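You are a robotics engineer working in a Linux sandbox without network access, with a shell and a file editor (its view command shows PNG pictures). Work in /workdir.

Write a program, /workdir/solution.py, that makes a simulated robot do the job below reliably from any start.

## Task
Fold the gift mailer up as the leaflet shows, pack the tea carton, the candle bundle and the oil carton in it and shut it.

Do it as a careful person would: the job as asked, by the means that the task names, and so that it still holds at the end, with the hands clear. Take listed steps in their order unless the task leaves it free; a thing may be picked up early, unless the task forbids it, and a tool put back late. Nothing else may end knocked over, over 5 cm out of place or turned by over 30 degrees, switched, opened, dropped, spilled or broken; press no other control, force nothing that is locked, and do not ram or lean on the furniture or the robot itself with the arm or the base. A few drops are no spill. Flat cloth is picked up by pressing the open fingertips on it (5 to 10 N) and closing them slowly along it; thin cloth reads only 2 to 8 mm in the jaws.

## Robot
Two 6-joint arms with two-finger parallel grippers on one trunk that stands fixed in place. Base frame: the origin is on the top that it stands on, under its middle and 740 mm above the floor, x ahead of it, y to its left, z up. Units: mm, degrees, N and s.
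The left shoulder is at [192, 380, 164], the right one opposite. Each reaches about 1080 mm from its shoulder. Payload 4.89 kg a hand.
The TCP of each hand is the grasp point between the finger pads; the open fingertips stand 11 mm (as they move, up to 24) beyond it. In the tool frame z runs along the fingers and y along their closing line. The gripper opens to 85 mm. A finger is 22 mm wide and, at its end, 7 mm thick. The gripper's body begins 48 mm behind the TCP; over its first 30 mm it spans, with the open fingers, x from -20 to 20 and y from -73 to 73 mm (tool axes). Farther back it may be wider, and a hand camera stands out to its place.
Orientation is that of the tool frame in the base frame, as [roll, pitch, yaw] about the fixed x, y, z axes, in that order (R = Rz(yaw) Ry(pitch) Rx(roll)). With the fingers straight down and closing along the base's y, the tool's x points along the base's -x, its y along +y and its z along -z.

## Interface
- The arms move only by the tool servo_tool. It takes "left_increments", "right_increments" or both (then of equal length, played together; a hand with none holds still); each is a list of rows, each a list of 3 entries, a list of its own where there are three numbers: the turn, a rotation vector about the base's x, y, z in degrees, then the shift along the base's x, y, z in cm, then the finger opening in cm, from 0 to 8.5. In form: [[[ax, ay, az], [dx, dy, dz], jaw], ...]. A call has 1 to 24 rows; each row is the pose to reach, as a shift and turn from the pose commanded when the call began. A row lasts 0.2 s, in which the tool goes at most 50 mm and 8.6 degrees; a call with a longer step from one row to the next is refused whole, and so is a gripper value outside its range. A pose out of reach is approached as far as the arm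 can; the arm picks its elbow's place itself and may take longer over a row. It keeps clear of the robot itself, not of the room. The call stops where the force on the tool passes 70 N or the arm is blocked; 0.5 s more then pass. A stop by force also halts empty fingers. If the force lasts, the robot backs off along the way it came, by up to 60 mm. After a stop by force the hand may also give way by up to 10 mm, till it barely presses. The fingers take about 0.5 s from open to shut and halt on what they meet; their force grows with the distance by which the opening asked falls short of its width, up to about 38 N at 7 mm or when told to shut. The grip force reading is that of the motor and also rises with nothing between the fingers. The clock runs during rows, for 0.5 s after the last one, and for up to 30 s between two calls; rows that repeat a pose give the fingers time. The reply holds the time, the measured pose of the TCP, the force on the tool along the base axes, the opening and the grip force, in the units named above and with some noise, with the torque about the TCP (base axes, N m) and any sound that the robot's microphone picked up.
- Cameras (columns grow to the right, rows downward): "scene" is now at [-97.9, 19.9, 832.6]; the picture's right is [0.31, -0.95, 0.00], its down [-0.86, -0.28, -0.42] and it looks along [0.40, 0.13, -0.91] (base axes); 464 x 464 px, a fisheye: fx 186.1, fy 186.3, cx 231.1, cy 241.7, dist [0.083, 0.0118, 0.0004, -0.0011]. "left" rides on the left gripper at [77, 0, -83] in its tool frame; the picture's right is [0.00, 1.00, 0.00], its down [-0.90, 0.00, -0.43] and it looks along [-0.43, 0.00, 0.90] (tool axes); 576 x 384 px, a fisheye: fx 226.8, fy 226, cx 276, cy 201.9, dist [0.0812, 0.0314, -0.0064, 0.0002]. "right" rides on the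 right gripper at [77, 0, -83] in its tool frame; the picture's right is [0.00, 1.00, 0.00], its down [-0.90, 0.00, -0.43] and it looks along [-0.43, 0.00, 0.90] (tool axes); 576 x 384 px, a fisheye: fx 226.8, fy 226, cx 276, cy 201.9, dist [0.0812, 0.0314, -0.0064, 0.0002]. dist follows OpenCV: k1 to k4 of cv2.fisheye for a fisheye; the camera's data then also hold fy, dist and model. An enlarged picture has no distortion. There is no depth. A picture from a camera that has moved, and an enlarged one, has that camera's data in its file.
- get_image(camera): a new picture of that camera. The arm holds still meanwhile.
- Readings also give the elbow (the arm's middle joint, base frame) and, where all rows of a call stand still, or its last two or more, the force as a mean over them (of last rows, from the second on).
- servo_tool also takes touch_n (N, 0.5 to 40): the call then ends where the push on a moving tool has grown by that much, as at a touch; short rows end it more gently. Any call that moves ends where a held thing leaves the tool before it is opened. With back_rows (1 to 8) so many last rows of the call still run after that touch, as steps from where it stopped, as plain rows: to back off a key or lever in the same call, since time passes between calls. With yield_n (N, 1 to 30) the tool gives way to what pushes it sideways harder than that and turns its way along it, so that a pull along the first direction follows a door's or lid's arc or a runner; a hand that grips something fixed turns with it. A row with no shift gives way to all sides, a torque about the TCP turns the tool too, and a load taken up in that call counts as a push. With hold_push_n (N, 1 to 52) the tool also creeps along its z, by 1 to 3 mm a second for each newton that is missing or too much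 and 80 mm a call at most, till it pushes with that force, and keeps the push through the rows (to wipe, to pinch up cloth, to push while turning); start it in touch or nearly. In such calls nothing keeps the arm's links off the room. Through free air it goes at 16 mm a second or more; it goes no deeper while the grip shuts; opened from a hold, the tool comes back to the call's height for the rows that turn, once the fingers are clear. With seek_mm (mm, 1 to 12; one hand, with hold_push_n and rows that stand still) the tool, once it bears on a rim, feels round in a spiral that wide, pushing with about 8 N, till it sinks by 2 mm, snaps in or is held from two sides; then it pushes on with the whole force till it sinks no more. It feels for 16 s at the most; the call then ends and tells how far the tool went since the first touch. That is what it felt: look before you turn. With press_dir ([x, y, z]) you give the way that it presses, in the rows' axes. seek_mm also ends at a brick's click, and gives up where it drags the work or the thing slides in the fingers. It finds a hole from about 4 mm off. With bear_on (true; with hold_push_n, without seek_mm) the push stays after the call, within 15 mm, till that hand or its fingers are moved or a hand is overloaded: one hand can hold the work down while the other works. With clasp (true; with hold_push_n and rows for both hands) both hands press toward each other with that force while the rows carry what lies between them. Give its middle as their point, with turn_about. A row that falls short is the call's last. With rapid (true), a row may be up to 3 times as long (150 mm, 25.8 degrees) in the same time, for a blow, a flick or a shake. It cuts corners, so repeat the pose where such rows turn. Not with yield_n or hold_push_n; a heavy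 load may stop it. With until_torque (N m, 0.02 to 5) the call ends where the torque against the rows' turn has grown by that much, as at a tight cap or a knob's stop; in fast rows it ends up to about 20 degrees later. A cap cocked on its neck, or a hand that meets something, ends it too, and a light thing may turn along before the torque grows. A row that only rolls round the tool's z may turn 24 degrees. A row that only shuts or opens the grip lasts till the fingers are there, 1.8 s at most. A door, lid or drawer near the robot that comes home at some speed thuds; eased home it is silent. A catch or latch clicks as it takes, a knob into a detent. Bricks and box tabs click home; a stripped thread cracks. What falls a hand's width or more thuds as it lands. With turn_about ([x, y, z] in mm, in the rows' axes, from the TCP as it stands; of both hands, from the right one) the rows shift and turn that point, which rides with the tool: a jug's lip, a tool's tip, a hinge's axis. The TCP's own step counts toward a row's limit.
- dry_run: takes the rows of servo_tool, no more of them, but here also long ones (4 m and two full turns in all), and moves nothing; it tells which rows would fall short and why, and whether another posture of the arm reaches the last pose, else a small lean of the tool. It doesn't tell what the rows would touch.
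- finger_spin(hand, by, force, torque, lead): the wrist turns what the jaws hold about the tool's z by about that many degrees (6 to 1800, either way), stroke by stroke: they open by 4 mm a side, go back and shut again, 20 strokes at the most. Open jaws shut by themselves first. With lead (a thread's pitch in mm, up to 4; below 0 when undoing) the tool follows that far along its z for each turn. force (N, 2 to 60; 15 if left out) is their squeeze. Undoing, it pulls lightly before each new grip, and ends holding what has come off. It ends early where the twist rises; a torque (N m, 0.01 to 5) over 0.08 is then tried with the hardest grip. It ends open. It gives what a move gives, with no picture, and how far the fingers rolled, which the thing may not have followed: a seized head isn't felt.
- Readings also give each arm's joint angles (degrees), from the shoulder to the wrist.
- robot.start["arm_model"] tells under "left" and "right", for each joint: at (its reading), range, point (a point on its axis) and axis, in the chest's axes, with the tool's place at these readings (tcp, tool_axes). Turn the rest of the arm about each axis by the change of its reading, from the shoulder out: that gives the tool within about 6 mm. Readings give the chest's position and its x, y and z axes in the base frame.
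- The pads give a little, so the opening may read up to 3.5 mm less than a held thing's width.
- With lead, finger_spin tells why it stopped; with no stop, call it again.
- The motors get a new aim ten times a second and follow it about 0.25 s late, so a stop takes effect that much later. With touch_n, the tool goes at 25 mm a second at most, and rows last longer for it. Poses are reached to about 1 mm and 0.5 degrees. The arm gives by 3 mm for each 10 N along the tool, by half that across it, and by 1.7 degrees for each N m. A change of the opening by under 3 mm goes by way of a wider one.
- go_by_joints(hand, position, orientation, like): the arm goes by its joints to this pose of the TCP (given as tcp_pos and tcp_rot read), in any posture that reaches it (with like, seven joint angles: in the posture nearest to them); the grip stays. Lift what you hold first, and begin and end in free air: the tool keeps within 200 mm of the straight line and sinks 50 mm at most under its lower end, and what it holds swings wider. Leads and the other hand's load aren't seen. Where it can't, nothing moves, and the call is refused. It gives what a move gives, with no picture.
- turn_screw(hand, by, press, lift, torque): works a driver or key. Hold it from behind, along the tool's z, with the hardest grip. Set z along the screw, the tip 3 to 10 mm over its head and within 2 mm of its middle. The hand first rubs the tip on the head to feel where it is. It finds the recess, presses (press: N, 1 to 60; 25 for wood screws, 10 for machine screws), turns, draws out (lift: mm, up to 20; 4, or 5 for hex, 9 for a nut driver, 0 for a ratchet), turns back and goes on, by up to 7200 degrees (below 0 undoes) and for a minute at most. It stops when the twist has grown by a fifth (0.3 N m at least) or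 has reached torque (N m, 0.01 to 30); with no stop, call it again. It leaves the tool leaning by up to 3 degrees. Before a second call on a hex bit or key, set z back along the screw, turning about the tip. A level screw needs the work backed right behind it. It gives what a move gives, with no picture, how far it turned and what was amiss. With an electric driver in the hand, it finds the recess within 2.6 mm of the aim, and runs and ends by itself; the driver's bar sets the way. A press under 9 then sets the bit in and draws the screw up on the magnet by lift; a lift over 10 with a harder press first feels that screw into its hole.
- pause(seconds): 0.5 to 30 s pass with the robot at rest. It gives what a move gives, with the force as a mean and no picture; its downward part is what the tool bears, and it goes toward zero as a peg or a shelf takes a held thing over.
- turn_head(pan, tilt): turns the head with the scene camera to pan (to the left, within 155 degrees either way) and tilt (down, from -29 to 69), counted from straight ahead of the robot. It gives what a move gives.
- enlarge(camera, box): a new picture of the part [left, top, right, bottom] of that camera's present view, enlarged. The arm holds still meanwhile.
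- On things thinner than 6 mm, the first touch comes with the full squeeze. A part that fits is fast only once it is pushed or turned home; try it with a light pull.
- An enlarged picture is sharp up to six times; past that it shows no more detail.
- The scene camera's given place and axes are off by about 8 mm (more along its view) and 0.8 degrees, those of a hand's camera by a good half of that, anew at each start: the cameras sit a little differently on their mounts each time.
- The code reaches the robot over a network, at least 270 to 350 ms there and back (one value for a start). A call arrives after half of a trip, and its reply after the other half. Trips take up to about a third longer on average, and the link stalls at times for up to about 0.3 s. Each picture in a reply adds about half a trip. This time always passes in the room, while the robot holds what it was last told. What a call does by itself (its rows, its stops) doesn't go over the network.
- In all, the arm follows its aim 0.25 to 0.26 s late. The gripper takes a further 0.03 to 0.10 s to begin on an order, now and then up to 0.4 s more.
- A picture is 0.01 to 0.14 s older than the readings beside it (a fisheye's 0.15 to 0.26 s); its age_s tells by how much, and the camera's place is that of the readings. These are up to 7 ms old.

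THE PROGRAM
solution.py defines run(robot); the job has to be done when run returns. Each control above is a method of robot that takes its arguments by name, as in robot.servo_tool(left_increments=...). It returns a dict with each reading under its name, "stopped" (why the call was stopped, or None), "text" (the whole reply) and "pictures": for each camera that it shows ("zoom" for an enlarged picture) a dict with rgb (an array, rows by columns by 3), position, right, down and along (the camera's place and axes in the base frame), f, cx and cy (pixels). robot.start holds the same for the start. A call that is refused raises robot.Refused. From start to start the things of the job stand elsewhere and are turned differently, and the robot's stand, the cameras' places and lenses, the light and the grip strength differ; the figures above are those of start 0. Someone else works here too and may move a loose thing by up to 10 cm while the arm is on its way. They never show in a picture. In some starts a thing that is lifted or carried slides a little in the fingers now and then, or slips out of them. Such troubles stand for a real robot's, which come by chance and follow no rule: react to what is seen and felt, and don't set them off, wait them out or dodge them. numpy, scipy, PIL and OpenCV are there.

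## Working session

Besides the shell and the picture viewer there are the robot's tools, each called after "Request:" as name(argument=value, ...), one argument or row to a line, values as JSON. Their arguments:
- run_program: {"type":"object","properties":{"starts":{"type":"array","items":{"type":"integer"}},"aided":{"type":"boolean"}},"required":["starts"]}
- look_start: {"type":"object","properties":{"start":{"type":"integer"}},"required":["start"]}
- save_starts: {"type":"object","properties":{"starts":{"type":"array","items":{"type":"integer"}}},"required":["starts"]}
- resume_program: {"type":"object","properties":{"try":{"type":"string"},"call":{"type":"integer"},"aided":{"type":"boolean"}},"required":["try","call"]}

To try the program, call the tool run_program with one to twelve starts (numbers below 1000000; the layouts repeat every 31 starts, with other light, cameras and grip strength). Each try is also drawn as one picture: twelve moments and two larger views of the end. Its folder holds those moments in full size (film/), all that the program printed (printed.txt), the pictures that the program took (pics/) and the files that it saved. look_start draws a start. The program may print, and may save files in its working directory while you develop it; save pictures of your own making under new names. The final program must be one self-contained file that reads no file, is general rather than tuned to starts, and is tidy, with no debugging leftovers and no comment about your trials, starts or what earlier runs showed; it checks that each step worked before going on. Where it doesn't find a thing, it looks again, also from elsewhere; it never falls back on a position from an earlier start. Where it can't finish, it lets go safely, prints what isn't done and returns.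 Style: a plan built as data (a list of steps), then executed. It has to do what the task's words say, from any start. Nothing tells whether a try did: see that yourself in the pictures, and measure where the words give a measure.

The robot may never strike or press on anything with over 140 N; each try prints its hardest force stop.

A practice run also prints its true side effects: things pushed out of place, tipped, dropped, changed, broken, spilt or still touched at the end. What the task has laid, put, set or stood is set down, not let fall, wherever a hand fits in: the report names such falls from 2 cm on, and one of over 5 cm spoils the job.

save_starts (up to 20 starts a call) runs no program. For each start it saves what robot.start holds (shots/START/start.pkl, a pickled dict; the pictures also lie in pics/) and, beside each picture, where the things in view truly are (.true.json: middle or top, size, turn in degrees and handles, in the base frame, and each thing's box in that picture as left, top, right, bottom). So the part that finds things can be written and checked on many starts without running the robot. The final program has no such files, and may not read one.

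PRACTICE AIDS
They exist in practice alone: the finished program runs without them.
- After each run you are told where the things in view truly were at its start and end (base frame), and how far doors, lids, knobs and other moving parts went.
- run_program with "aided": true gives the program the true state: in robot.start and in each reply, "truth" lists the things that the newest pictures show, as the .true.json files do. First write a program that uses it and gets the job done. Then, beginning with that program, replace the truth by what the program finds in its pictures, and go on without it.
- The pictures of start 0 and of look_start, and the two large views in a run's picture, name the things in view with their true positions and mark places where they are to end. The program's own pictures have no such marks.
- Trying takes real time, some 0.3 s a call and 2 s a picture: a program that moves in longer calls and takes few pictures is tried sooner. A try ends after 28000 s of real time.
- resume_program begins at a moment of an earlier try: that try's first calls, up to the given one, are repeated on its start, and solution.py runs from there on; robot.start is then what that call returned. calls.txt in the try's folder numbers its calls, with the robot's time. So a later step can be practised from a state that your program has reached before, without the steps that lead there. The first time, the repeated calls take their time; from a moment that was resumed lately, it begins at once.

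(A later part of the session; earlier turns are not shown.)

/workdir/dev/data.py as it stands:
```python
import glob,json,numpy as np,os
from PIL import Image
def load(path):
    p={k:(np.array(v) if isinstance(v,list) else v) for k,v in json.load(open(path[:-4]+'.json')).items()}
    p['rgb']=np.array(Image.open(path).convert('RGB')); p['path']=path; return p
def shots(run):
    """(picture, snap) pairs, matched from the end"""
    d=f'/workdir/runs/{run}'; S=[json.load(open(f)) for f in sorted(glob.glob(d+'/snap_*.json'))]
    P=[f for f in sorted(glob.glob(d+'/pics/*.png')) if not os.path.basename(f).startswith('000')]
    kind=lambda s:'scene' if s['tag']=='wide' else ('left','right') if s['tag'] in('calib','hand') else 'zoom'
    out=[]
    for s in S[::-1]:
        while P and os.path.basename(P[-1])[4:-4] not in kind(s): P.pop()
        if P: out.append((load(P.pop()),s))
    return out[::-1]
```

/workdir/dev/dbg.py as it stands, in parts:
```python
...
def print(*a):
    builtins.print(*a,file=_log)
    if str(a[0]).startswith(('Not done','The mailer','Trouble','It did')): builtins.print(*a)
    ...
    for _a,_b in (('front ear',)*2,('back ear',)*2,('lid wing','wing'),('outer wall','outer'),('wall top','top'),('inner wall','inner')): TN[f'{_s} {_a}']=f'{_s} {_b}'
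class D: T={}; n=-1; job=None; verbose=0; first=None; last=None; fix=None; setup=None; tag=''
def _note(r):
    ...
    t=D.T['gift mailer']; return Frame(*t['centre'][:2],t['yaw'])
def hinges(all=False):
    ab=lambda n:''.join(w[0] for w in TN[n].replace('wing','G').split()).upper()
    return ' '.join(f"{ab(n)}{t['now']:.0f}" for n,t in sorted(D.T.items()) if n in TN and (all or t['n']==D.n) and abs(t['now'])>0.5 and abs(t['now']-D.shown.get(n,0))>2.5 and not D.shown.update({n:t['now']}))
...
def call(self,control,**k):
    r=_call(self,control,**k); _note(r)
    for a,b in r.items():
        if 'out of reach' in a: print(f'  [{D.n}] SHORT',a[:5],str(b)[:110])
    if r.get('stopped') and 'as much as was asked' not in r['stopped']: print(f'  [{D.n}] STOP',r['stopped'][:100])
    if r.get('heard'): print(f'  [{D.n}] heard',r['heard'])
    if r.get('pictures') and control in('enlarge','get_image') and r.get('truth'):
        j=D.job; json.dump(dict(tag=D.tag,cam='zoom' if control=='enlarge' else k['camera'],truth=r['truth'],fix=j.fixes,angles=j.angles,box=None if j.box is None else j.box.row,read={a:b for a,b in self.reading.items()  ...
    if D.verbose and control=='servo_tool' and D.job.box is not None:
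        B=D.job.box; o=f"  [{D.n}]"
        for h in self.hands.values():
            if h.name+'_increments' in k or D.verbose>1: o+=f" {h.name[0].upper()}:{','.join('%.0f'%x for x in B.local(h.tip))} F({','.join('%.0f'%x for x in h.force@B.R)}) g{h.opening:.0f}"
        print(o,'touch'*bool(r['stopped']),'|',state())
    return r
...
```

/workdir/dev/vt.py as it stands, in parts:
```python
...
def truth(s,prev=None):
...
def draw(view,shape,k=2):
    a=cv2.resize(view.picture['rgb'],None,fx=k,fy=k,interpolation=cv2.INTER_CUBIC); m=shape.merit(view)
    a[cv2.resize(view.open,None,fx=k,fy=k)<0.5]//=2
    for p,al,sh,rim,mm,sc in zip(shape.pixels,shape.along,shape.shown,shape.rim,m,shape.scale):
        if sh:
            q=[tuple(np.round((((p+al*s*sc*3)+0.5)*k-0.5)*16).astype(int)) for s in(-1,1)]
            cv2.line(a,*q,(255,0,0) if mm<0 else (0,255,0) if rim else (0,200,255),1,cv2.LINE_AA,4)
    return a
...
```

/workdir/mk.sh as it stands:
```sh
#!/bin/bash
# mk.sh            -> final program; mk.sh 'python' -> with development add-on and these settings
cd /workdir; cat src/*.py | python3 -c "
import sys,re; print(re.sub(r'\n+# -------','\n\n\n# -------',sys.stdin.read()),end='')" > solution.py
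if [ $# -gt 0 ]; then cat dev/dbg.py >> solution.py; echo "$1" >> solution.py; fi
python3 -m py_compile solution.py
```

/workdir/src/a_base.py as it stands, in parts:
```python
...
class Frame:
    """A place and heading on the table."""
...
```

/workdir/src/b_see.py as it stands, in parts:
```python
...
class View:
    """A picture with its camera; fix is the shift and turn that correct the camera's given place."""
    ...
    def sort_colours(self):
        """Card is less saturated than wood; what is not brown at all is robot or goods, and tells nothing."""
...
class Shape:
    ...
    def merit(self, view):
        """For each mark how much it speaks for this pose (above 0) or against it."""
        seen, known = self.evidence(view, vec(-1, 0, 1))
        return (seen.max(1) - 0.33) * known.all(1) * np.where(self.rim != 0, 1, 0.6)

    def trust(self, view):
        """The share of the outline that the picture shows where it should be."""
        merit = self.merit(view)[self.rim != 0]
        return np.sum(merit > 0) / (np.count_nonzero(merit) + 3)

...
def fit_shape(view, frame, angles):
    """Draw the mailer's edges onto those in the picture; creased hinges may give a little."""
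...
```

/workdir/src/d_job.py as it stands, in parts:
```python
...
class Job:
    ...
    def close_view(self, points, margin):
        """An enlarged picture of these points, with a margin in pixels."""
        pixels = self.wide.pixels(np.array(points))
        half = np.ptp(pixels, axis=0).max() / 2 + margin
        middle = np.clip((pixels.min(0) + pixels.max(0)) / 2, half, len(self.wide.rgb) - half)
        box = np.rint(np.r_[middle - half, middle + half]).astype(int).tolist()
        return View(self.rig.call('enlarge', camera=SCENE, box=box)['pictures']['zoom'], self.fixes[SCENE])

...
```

```bash
cd /workdir; cat runs/068_start*/log.txt
```

```text
[27] t=45 ok set the camera right [[3.19, -0.65, 14.21, -0.08, -0.21, 0.41], [1.2, -3.6, 1.7, 0.1, 0.0, -0.0], [1.9, -2.3, 1.4, 0.1, 0.0, -0.0]]
  [31] look4 err [0.5, -0.7, -0.0] [] | 200,227,y113 
[36] t=64 ok find the mailer and the goods 
  [36] push left (152-92j) 180 320.0 from [201.0, 226.0, 113.0]
  [48] look3 err [0.3, -0.1, 0.3] [] | 209,120,y86 
  [48] push left (152-92j) 180 224.0 from [209.0, 120.0, 86.0]
  [60] look3 err [0.2, 0.2, -0.4] [] | 179,31,y63 
  [60] push left (205+56j) 270 96.0 from [179.0, 31.0, 63.0]
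  [69] push left (205+56j) 270 96.0 from [184.0, 23.0, 59.0]
  [108] look3 err [-0.4, 0.5, 0.2] [83, -10, -10] | 198,-16,y41 
[108] t=247 ok raise the front wall 
  [121] look3 err [-1.0, 0.1, 0.1] [] | 292,-18,y0 
  [125] look3 err [-0.7, 0.2, 0.2] [] | 292,-18,y0 F87 LFE-15 RFE-15
  [132] look3 err [-0.6, -0.7, 0.2] [] | 292,-17,y0 F78
  [156] look3 err [-0.5, 0.3, -0.3] [86, -30, 6, -42, -42] | 294,-18,y0 
[156] t=375 ok raise the back wall 
  [164] heard thud, thud
Trouble while trying to fold the right back ear in: the mailer is not where it was.
Trouble while trying to fold the right back ear in: the mailer is nowhere to be seen.
Trouble while trying to fold the right back ear in: the mailer is nowhere to be seen.
Trouble while trying to fold the right back ear in: the mailer is nowhere to be seen.
[240] t=559 FAILED fold the right back ear in 
Not done: fold the right back ear in; fold the right front ear in; fold the left back ear in; fold the left front ear in; raise the left wall and lock its tabs; raise the right wall and lock its tabs; pack the candle bundle; pack the tea carton; pack the oil carton; fold the right wing in; fold the left wing in; tuck the flap in and shut the lid.
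[27] t=45 ok set the camera right [[-1.67, 3.21, -8.25, -0.33, -0.09, 0.2], [1.1, -2.8, 2.2, 0.1, 0.0, -0.0], [0.2, 5.5, -1.3, -0.1, 0.0, -0.0]]
  [31] look4 err [0.3, 0.1, -0.1] [] | 247,394,y96 
[36] t=62 ok find the mailer and the goods 
  [36] push left (152-92j) 180 96.0 from [247.0, 394.0, 96.0]
  [46] look3 err [0.5, -0.5, -0.2] [] | 247,381,y93 
  [46] push left (205+56j) 270 256.0 from [248.0, 381.0, 93.0]
  [58] look3 err [0.1, -1.0, 0.4] [] | 258,373,y87 
  [58] push left (205+56j) 270 224.0 from [258.0, 372.0, 87.0]
  [68] push left (205+56j) 270 224.0 from [262.0, 369.0, 85.0]
  [78] push left (205+56j) 270 192.0 from [268.0, 365.0, 82.0]
  [90] look3 err [-0.2, -1.1, 0.3] [] | 277,358,y77 
  [90] push left (205+56j) 270 160.0 from [277.0, 357.0, 77.0]
  [101] push left (238+0j) 180 64.0 from [290.0, 340.0, 69.0]
  [109] push left (205+56j) 270 128.0 from [262.0, 289.0, 62.0]
  [120] look3 err [-0.7, -0.9, -0.5] [] | 270,276,y56 
  [120] push left (205+56j) 270 64.0 from [269.0, 275.0, 55.0]
  [129] push left (205+56j) 270 64.0 from [271.0, 271.0, 54.0]
Trouble while trying to raise the front wall: the blank does not come within reach.
  [139] look1 err [-0.9, -0.7, -0.3] [0, 0, 0] | 278,244,y42 
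  [166] look1 err [-1.1, -0.4, 0.4] [83, -10, -10] | 277,246,y40 
[166] t=369 ok raise the front wall 
  [205] look1 err [-0.7, 0.1, 0.2] [86, -30, 6, -42, -42] | 292,-15,y-1 
[205] t=480 ok raise the back wall 
  [209] look3 err [-0.5, 1.4, 0.4] [] | 292,-15,y-1 B89 F78 LBE-41 LFE-12 L-32 RFE-12 T13
  [232] look1 err [-0.3, 0.2, 0.1] [82] | 316,0,y-90 B82 F86 RBE90
[232] t=555 ok fold the right back ear in 
  [241] look1 err [-0.5, 0.5, 0.0] [82] | 317,0,y-90 F80 RBE73 RFE89
[241] t=585 ok fold the right front ear in 
  [260] look3 err [0.0, 0.5, 0.0] [82] | 317,1,y-90 B76 LBE87
[260] t=633 ok fold the left back ear in 
  [271] look3 err [-0.3, 0.9, 0.1] [82] | 318,1,y-90 B79 LBE70 LFE88
[271] t=666 ok fold the left front ear in 
  [298] heard click, click
  [301] look1 err [0.1, 0.9, -0.5] [90, 82, 97] | 319,2,y-90 B90 F87 LBE90 LI98 LO90 L-28
[301] t=750 ok raise the left wall and lock its tabs 
  [325] STOP stopped in row 8 (right hand): the held thing left the tool; the commanded pose is now the measured 
  [330] heard click, click
  [333] look1 err [1.1, -0.1, -0.3] [90, 82, 97] | 319,1,y-90 B85 LT81 RI99 RO90
[333] t=829 ok raise the right wall and lock its tabs 
  [353] find can [6.0, 2.0, 0.0] 3.1
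[353] t=877 ok pack the candle bundle can [-19, -30, 13] y-1 t0
[371] t=917 ok pack the tea carton tea [-19, 26, 13] y-1 t0 | can [-20, -38, 13] y-1 t0
  [388] find oil [6.0, 1.0, 1.0] 1.7
[388] t=955 ok pack the oil carton tea [-24, 26, 13] y0 t0 | can [-20, -38, 13] y-1 t0 | oil [60, 2, 15] y90 t0
  [405] look3 err [1.7, 0.5, 0.4] [60] | 316,2,y-91 RBE90 RG89 RT81
It did not work to fold the right wing in.
  [420] look1 err [1.5, 1.4, 0.1] [90] | 312,1,y-91 
[420] t=1039 ok fold the right wing in 
  [435] look1 err [1.9, 0.8, -0.3] [90] | 308,1,y-90 LG90
[435] t=1079 ok fold the left wing in 
  [459] STOP stopped in row 4 (left hand): the held thing left the tool; the commanded pose is now the measured o
  [462] look1 err [-0.2, 0.2, -0.2] [92, 88] | 307,-1,y-92 B91 F84 L91 T88
[462] t=1147 ok tuck the flap in and shut the lid tea [-25, 24, 13] y0 t0 | can [-20, -38, 13] y0 t0 | oil [60, 2, 15] y90 t0
The mailer is folded, packed and shut.
```

```bash
cd /workdir; sed -n 156,170p runs/068_start27/calls.txt | cut -c1-220; ls runs/068_start27/film; cat sheet.py | head -20; ls runs/068_start27/pics | sed -n 38,60p | tr '\n' ' '; ls runs/068_start27/ | grep snap | tr '\n' ' '
```

```text
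156 378.7 s enlarge
157 385.3 s servo_tool
158 385.7 s enlarge
159 387.1 s servo_tool
160 390.1 s servo_tool
161 392.2 s servo_tool
162 396.8 s servo_tool
163 399.4 s servo_tool
164 405.8 s servo_tool
165 407.0 s servo_tool
166 407.4 s enlarge
167 408.1 s enlarge
168 410.5 s enlarge
169 412.1 s turn_head
170 412.6 s get_image
00_0s.png
01_23s.png
02_53s.png
03_78s.png
04_109s.png
05_142s.png
06_210s.png
07_276s.png
08_345s.png
09_413s.png
10_522s.png
11_574s.png
import sys,glob
from PIL import Image
fs=sys.argv[2:]; n=len(fs); c=min(n,3 if n<7 else 4); s=1500//max(c,2) if c>2 else 640
ims=[Image.open(f).convert('RGB') for f in fs]
h=max(int(s*i.size[1]/i.size[0]) for i in ims)
W=Image.new('RGB',(c*s,h*((n+c-1)//c)))
for i,im in enumerate(ims): W.paste(im.resize((s,int(s*im.size[1]/im.size[0])),Image.LANCZOS),((i%c)*s,(i//c)*h))
W.save(sys.argv[1])
036_zoom.png 038_zoom.json 038_zoom.png 040_left.json 040_left.png 044_scene.json 044_scene.png 058_zoom.json 058_zoom.png 059_zoom.json 059_zoom.png 060_zoom.json 060_zoom.png 074_zoom.json 074_zoom.png 075_zoom.json 075_zoom.png 076_zoom.json 076_zoom.png 087_zoom.json 087_zoom.png 098_zoom.json 098_zoom.png snap_004.json snap_007.json snap_008.json snap_009.json snap_010.json snap_013.json snap_014.json snap_015.json snap_016.json snap_019.json snap_020.json snap_023.json snap_024.json snap_027.json snap_029.json snap_030.json snap_031.json snap_033.json snap_036.json snap_046.json snap_047.json snap_048.json snap_058.json snap_059.json snap_060.json snap_069.json snap_078.json snap_081.json snap_086.json snap_106.json snap_107.json snap_108.json snap_111.json snap_119.json snap_120.json snap_121.json snap_123.json snap_124.json snap_125.json snap_130.json snap_131.json snap_132.json snap_154.json snap_155.json snap_156.json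 snap_158.json snap_166.json snap_167.json snap_168.json snap_170.json snap_171.json snap_172.json snap_173.json snap_174.json snap_175.json snap_176.json snap_178.json snap_179.json snap_180.json snap_181.json snap_182.json snap_183.json snap_184.json snap_186.json snap_187.json snap_188.json snap_189.json snap_190.json snap_191.json snap_192.json snap_194.json snap_195.json snap_196.json snap_197.json snap_198.json snap_199.json snap_200.json snap_202.json snap_203.json snap_204.json snap_205.json snap_206.json snap_207.json snap_208.json snap_210.json snap_211.json snap_212.json snap_213.json snap_214.json snap_215.json snap_216.json snap_218.json snap_219.json snap_220.json snap_221.json snap_222.json snap_223.json snap_224.json snap_226.json snap_227.json snap_228.json snap_229.json snap_230.json snap_231.json snap_232.json snap_234.json snap_235.json snap_236.json snap_237.json snap_238.json snap_239.json snap_240.json 
```

View /workdir/runs/068_start27/film.png

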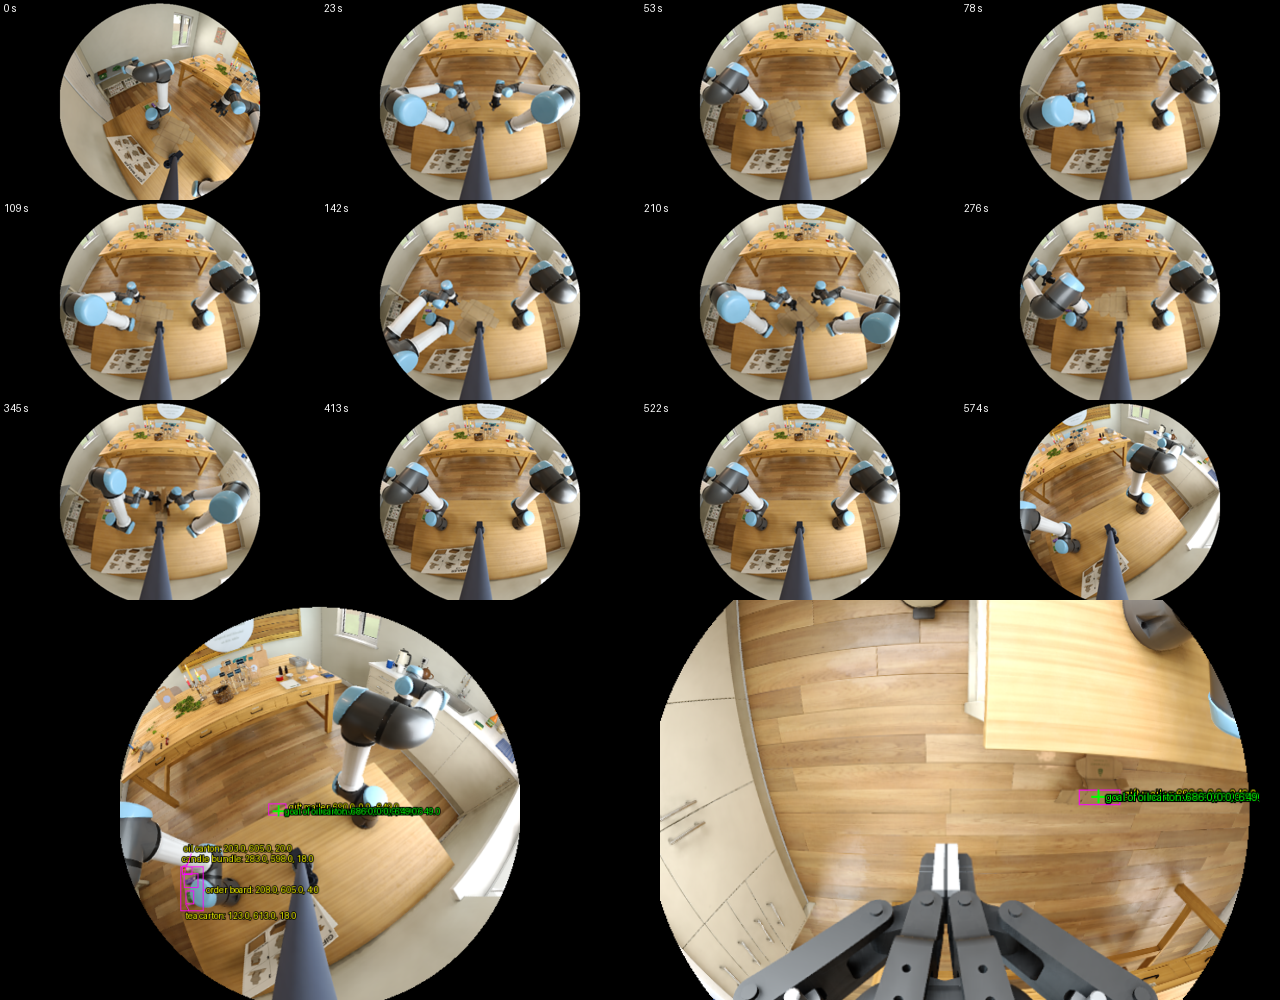

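```bash
cd /workdir; python3 - <<'E'
import sys; sys.path.insert(0,'dev'); from ed import *
sub('dev/dbg.py',"    if D.verbose and control=='servo_tool'","    if D.film and control=='servo_tool' and D.job.box is not None:\n        D.job.close_view([D.job.box(u,v,z) for u in(-D.film,D.film) for v in(-100,180) for z in(0,150)],5)\n    if D.verbose and control=='servo_tool'","verbose=0;","verbose=0; film=0;","def hinges(all=False)","def hinges(all=True)")
E
./mk.sh "D.first='right back ear'; D.last=D.first; D.verbose=1; D.film=200; D.fix=[[3.19, -0.65, 14.21, -0.08, -0.21, 0.41], [1.2, -3.6, 1.7, 0.1, 0.0, -0.0], [1.9, -2.3, 1.4, 0.1, 0.0, -0.0]]; TRIES=1; PLAN[4]=PLAN[4]._replace(acts=PLAN[4].acts[:1])"
cat > /tmp/t5.py <<'E'
import sys; sys.path.insert(0,'/workdir/dev')
from vt import *
def snaps(run):
    d=f'/workdir/runs/{run}'; S=[(int(f[-8:-5]),json.load(open(f))) for f in sorted(glob.glob(d+'/snap_*.json'))]
    P=[f for f in sorted(glob.glob(d+'/pics/*.png')) if not os.path.basename(f).startswith('000')]; out={}
    for n,s in S[::-1]:
        while P and os.path.basename(P[-1])[4:-4]!=s['cam']: P.pop()
        if P: out[n]=(P.pop(),s)
    return out
def show(run,ns,true=True,size=620,out='/tmp/s.png'):
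    Z_=snaps(run); ims=[]; A=None
    for n in sorted(Z_):
        f,s=Z_[n]; F,A=truth(s,A)
        if n not in ns: continue
        v=View(load(f),np.array(s['fix']['scene'])).sort_colours()
        sh=fit_shape(v,F or Frame(*s['box']),A if true else s['angles']); print(run,n,round(sh.trust(v),2),round(sh.merit(v).sum()),{k:round(a) for k,a in A.items() if abs(a)>3})
        ims.append(cv2.resize(draw(v,sh),(size,size),interpolation=cv2.INTER_AREA))
    while len(ims)%3: ims.append(ims[0]*0)
    Image.fromarray(np.vstack([np.hstack(ims[i:i+3]) for i in range(0,len(ims),3)])).save(out)
if __name__=='__main__': show(sys.argv[1],[int(a) for a in sys.argv[2:]])
E
cp /tmp/t5.py dev/sn.py; python3 dev/sn.py 068_start27 119 154 158
```

```text
068_start27 119 0.78 95 {'front': 87, 'left front ear': -15, 'right front ear': -15}
068_start27 154 0.38 34 {'front': 78, 'left front ear': -15, 'right front ear': -15}
068_start27 158 0.72 99 {'front': 78, 'back': 88, 'lid': -32, 'tuck': 12, 'left front ear': -14, 'left back ear': -40, 'right front ear': -14}
```

View /tmp/s.png

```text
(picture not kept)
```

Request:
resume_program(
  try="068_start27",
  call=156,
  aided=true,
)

```text
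start 27: the program ran to its end; ended at 401 s after 11 calls; force stops 0; side effects: none; picture: runs/069_start27/film.png
truly, at the start (base frame, mm): gift mailer middle [200.0, 227.0, 2.0], turned 113.0 degrees; tea carton middle [123.0, 613.0, 18.0], turned 87.0 degrees; gift mailer inside top [197.0, 225.0, 3.0], turned 113.0 degrees; candle bundle middle [283.0, 598.0, 18.0], turned 82.0 degrees; oil carton middle [203.0, 605.0, 20.0], turned 87.0 degrees; gift mailer left front ear middle [335.0, 151.0, 2.0], turned to -0.0 degrees (shut 90.0, open 0.0); gift mailer left inner wall middle [281.0, 37.0, 2.0], turned to 0.0 degrees (shut 90.0, open 0.0); gift mailer left wall top middle [267.0, 71.0, 2.0], turned to 0.0 degrees (shut 90.0, open 0.0); gift mailer left outer wall middle [252.0, 105.0, 2.0], turned to 0.0 degrees (shut 90.0, open 0.0); order board middle [208.0, 605.0, 4.0], turned 85.0 degrees; gift mailer front wall middle [288.0, 264.0, 2.0], turned to 0.0 degrees (shut 90.0, open 0.0); gift mailer left back ear middle [162.0, 77.0, 2.0], turned to 0.0 degrees (shut 90.0, open 0.0)
truly, at the end (base frame, mm): gift mailer middle [294.0, -18.0, 2.0], turned 0.0 degrees; tea carton middle [123.0, 613.0, 18.0], turned 87.0 degrees; gift mailer inside top [294.0, -14.0, 3.0], turned 0.0 degrees; candle bundle middle [283.0, 598.0, 18.0], turned 82.0 degrees; oil carton middle [203.0, 605.0, 20.0], turned 87.0 degrees; order board middle [208.0, 605.0, 4.0], turned 85.0 degrees
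truly, parts that move: gift mailer left front ear turns from 90 (shut) to 0 (open) degrees: -0 at the start, -31.7 to -0 on the way, -14.5 at the end; gift mailer left inner wall turns from 90 (shut) to 0 (open) degrees: 0 at the start, 0 to 0 on the way, -0 at the end; gift mailer left wall top turns from 90 (shut) to 0 (open) degrees: 0 at the start, 0 to 0 on the way, -0 at the end; gift mailer left outer wall turns from 90 (shut) to 0 (open) degrees: 0 at the start, 0 to 0.2 on the way, 0 at the end; gift mailer front wall turns from 90 (shut) to 0 (open) degrees: 0 at the start, 0 to 148 on the way, 78.2 at the end; gift mailer left back ear turns from 90 (shut) to 0 (open) degrees: 0 at the start, -72.8 to 0.1 on the way, -40.3 at the end; gift mailer back wall turns from 90 (shut) to 0 (open) degrees: -0 at the start, -0.1 to 159.5 on the way, 88.3 at the end; gift mailer right front ear turns from 90 (shut) to 0 (open) degrees: -0 at the start, -31.7 to -0 on the way, -14.5 at the end
Trouble while trying to fold the right back ear in: the mailer is not where it was.
Not done: fold the right back ear in.
```

```bash
cd /workdir; cat runs/069*/log.txt; python3 sheet.py /tmp/s1.png $(ls runs/069*/pics/*zoom.png | tail -n 8)
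```

```text
[1] t=379 ok resume 
  [3] L:78,-34,198 F(-1,-0,0) g50  | 294,-18,y0 B88 F78 L-32 RBE-40 RFE-14 T12
  [5] L:66,-68,128 F(0,-0,1) g50  | 294,-18,y0 LFE-14
Trouble while trying to fold the right back ear in: the mailer is not where it was.
[11] t=401 FAILED fold the right back ear in 
Not done: fold the right back ear in.
```

```bash
cd /workdir; ls; wc -l src/*; cat mk.sh; cat src/a_base.py
```

```text
__pycache__
dev
lay.py
mk.sh
mm.sh
mock.py
p.sh
pics
runs
sheet.py
shots
solution.py
src
start0
  164 src/a_base.py
  279 src/b_see.py
  218 src/c_arms.py
  134 src/d_job.py
  186 src/e_slide.py
  241 src/f_fold.py
  142 src/g_pack.py
  102 src/h_lid.py
   95 src/i_plan.py
 1561 total
#!/bin/bash
# mk.sh            -> final program; mk.sh 'python' -> with development add-on and these settings
cd /workdir; cat src/*.py | python3 -c "
import sys,re; print(re.sub(r'\n+# -------','\n\n\n# -------',sys.stdin.read()),end='')" > solution.py
if [ $# -gt 0 ]; then cat dev/dbg.py >> solution.py; echo "$1" >> solution.py; fi
python3 -m py_compile solution.py
"""Fold the gift mailer as its leaflet shows, pack the three goods and shut the lid.

Units are mm, degrees, N and s. A heading is an angle about the vertical. The mailer's own axes start
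in the middle of its floor: u runs along the front wall, v toward the lid, z up.
"""
import math
import re
from collections import namedtuple
from functools import partial

import cv2
import numpy as np
from scipy.optimize import least_squares
from scipy.spatial.transform import Rotation

LEFT, RIGHT, SCENE = 'left', 'right', 'scene'
X, Y, Z = np.eye(3)

# A pose of the point between the fingertips, the gap between them, and the mm per row on the way there.
Key = namedtuple('Key', 'tip R gap step', defaults=(0, 45))


class Trouble(Exception):
    """A step went wrong in a way that a fresh try may mend."""


# ---------------------------------------------------------------- geometry

def vec(*values):
    return np.array(values, float)


def norm(v, axis=None):
    return np.linalg.norm(v, axis=axis)


def cos(angle):
    return math.cos(math.radians(angle))


def sin(angle):
    return math.sin(math.radians(angle))


def wrap(angle):
    return (angle + 180) % 360 - 180


def ramp(value, start, end):
    """0 at start, 1 at end."""
    return float(np.clip((value - start) / (end - start), 0, 1))


def toward(angle):
    """The level unit vector with this heading."""
    return vec(cos(angle), sin(angle), 0)


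def heading(d):
    return math.degrees(math.atan2(d[1], d[0]))


def turn(vector):
    """The rotation matrix of a rotation vector."""
    return Rotation.from_rotvec(vector, degrees=True).as_matrix()


class Frame:
    """A place and heading on the table."""

    def __init__(self, x, y, yaw):
        self.c, self.yaw, self.R = vec(x, y, 0), yaw, turn(Z * yaw)
        self.row = vec(x, y, yaw)

    def __call__(self, *p):
        return self.c + np.asarray(p if len(p) == 3 else p[0], float) @ self.R.T

    def local(self, p):
        return (p - self.c) @ self.R

    def key(self, p, R, gap=0, step=45):
        """A key pose of the fingertips, given in this frame."""
        return Key(self(p), self.R @ R, gap, step)

    def between(self, other, share):
        return Frame(*(self.row + share * vec(*(other.c - self.c)[:2], wrap(other.yaw - self.yaw))))

    def near(self, other, mm, degrees):
        return norm(other.c - self.c) <= mm and abs(wrap(other.yaw - self.yaw)) <= degrees


# ---------------------------------------------------------------- the mailer's shape

Panel = namedtuple('Panel', 'parent heading hinge outline')
CARD = 3.0
SIDES = {'left': -1, 'right': 1}


def mirrored(half):
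    return half + [(-u, v) for u, v in half[::-1]]


def blank_panels():
    """Each panel of the flat blank: its hinge lies that far out along that heading."""
    panels = {
        'floor': Panel(None, 0, 0, mirrored([(98, -61.5), (98, 61.5)])),
        'front': Panel('floor', -90, 61.5, mirrored([(95, -128), (95, -61.5)])),
        'back': Panel('floor', 90, 61.5, mirrored([(95, 61.5), (95, 129.5)])),
        'lid': Panel('back', 90, 129.5, mirrored([(87.5, 129.5), (87.5, 249)])),
        'tuck': Panel('lid', 90, 249, mirrored([(82.5, 249), (82.5, 293), (77, 306), (64, 311)])),
    }
    ear = [(94, 64.5), (152, 64.5), (152, 112), (128, 125), (94, 127)]
    wing = [(87, 132), (97, 133), (116, 145), (137, 170), (146, 186), (147, 215), (87, 243)]

    def strip(a, b, half):
        return [(a, -half), (b, -half), (b, half), (a, half)]

    for side, s in SIDES.items():
        for name, parent, hinge, outline in (
                ('front ear', 'front', 94, [(u, -v) for u, v in ear[::-1]]),
                ('back ear', 'back', 94, ear),
                ('wing', 'lid', 87, wing),
                ('outer', 'floor', 98.5, strip(98.5, 166.5, 63)),
                ('top', side + ' outer', 166.5, strip(166.5, 173.5, 60)),
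                ('inner', side + ' top', 173.5, strip(173.5, 238.3, 56))):
            panels[f'{side} {name}'] = Panel(parent, 90 - 90 * s, hinge, [(u * s, v) for u, v in outline[::s]])
    return panels


PANELS = blank_panels()
NAMES = list(PANELS)
SLOTS = [vec(91.8 * s, v * t, 0) for s in (-1, 1) for t in (-1, 1) for v in (26, 33, 40)]


def panel_places(frame, angles):
    """For each panel the rotation and shift that take it from the flat blank to where it is."""
    places = {'floor': (frame.R, frame.c + Z * CARD / 2)}
    for name in NAMES[1:]:
        panel = PANELS[name]
        R, t = places[panel.parent]
        fold, hinge = turn(toward(panel.heading - 90) * angles[name]), toward(panel.heading) * panel.hinge
        places[name] = (R @ fold, t + R @ (hinge - fold @ hinge))
    return places


def carried_by(name):
    """This panel and all that hang on it."""
    return [name] + [n for child in NAMES if PANELS[child].parent == name for n in carried_by(child)]


def edge_marks():
    """Points along every edge, crease and slot of the blank: panel number, place, direction."""
    marks = [(0, p, Y) for p in SLOTS]
    for number, panel in enumerate(PANELS.values()):
        corners = np.array([(u, v, 0.) for u, v in panel.outline])
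        for a, b in zip(corners, np.roll(corners, -1, 0)):
            count = round(norm(b - a) / 14)
            marks += [(number, a + (b - a) * (i + 0.5) / count, (b - a) / norm(b - a)) for i in range(count)]
    return [np.array(column) for column in zip(*marks)]


MARK_PANEL, MARK_PLACE, MARK_WAY = edge_marks()
MARK_HANGS = np.array([np.isin(MARK_PANEL, [NAMES.index(n) for n in carried_by(name)]) for name in NAMES])
```

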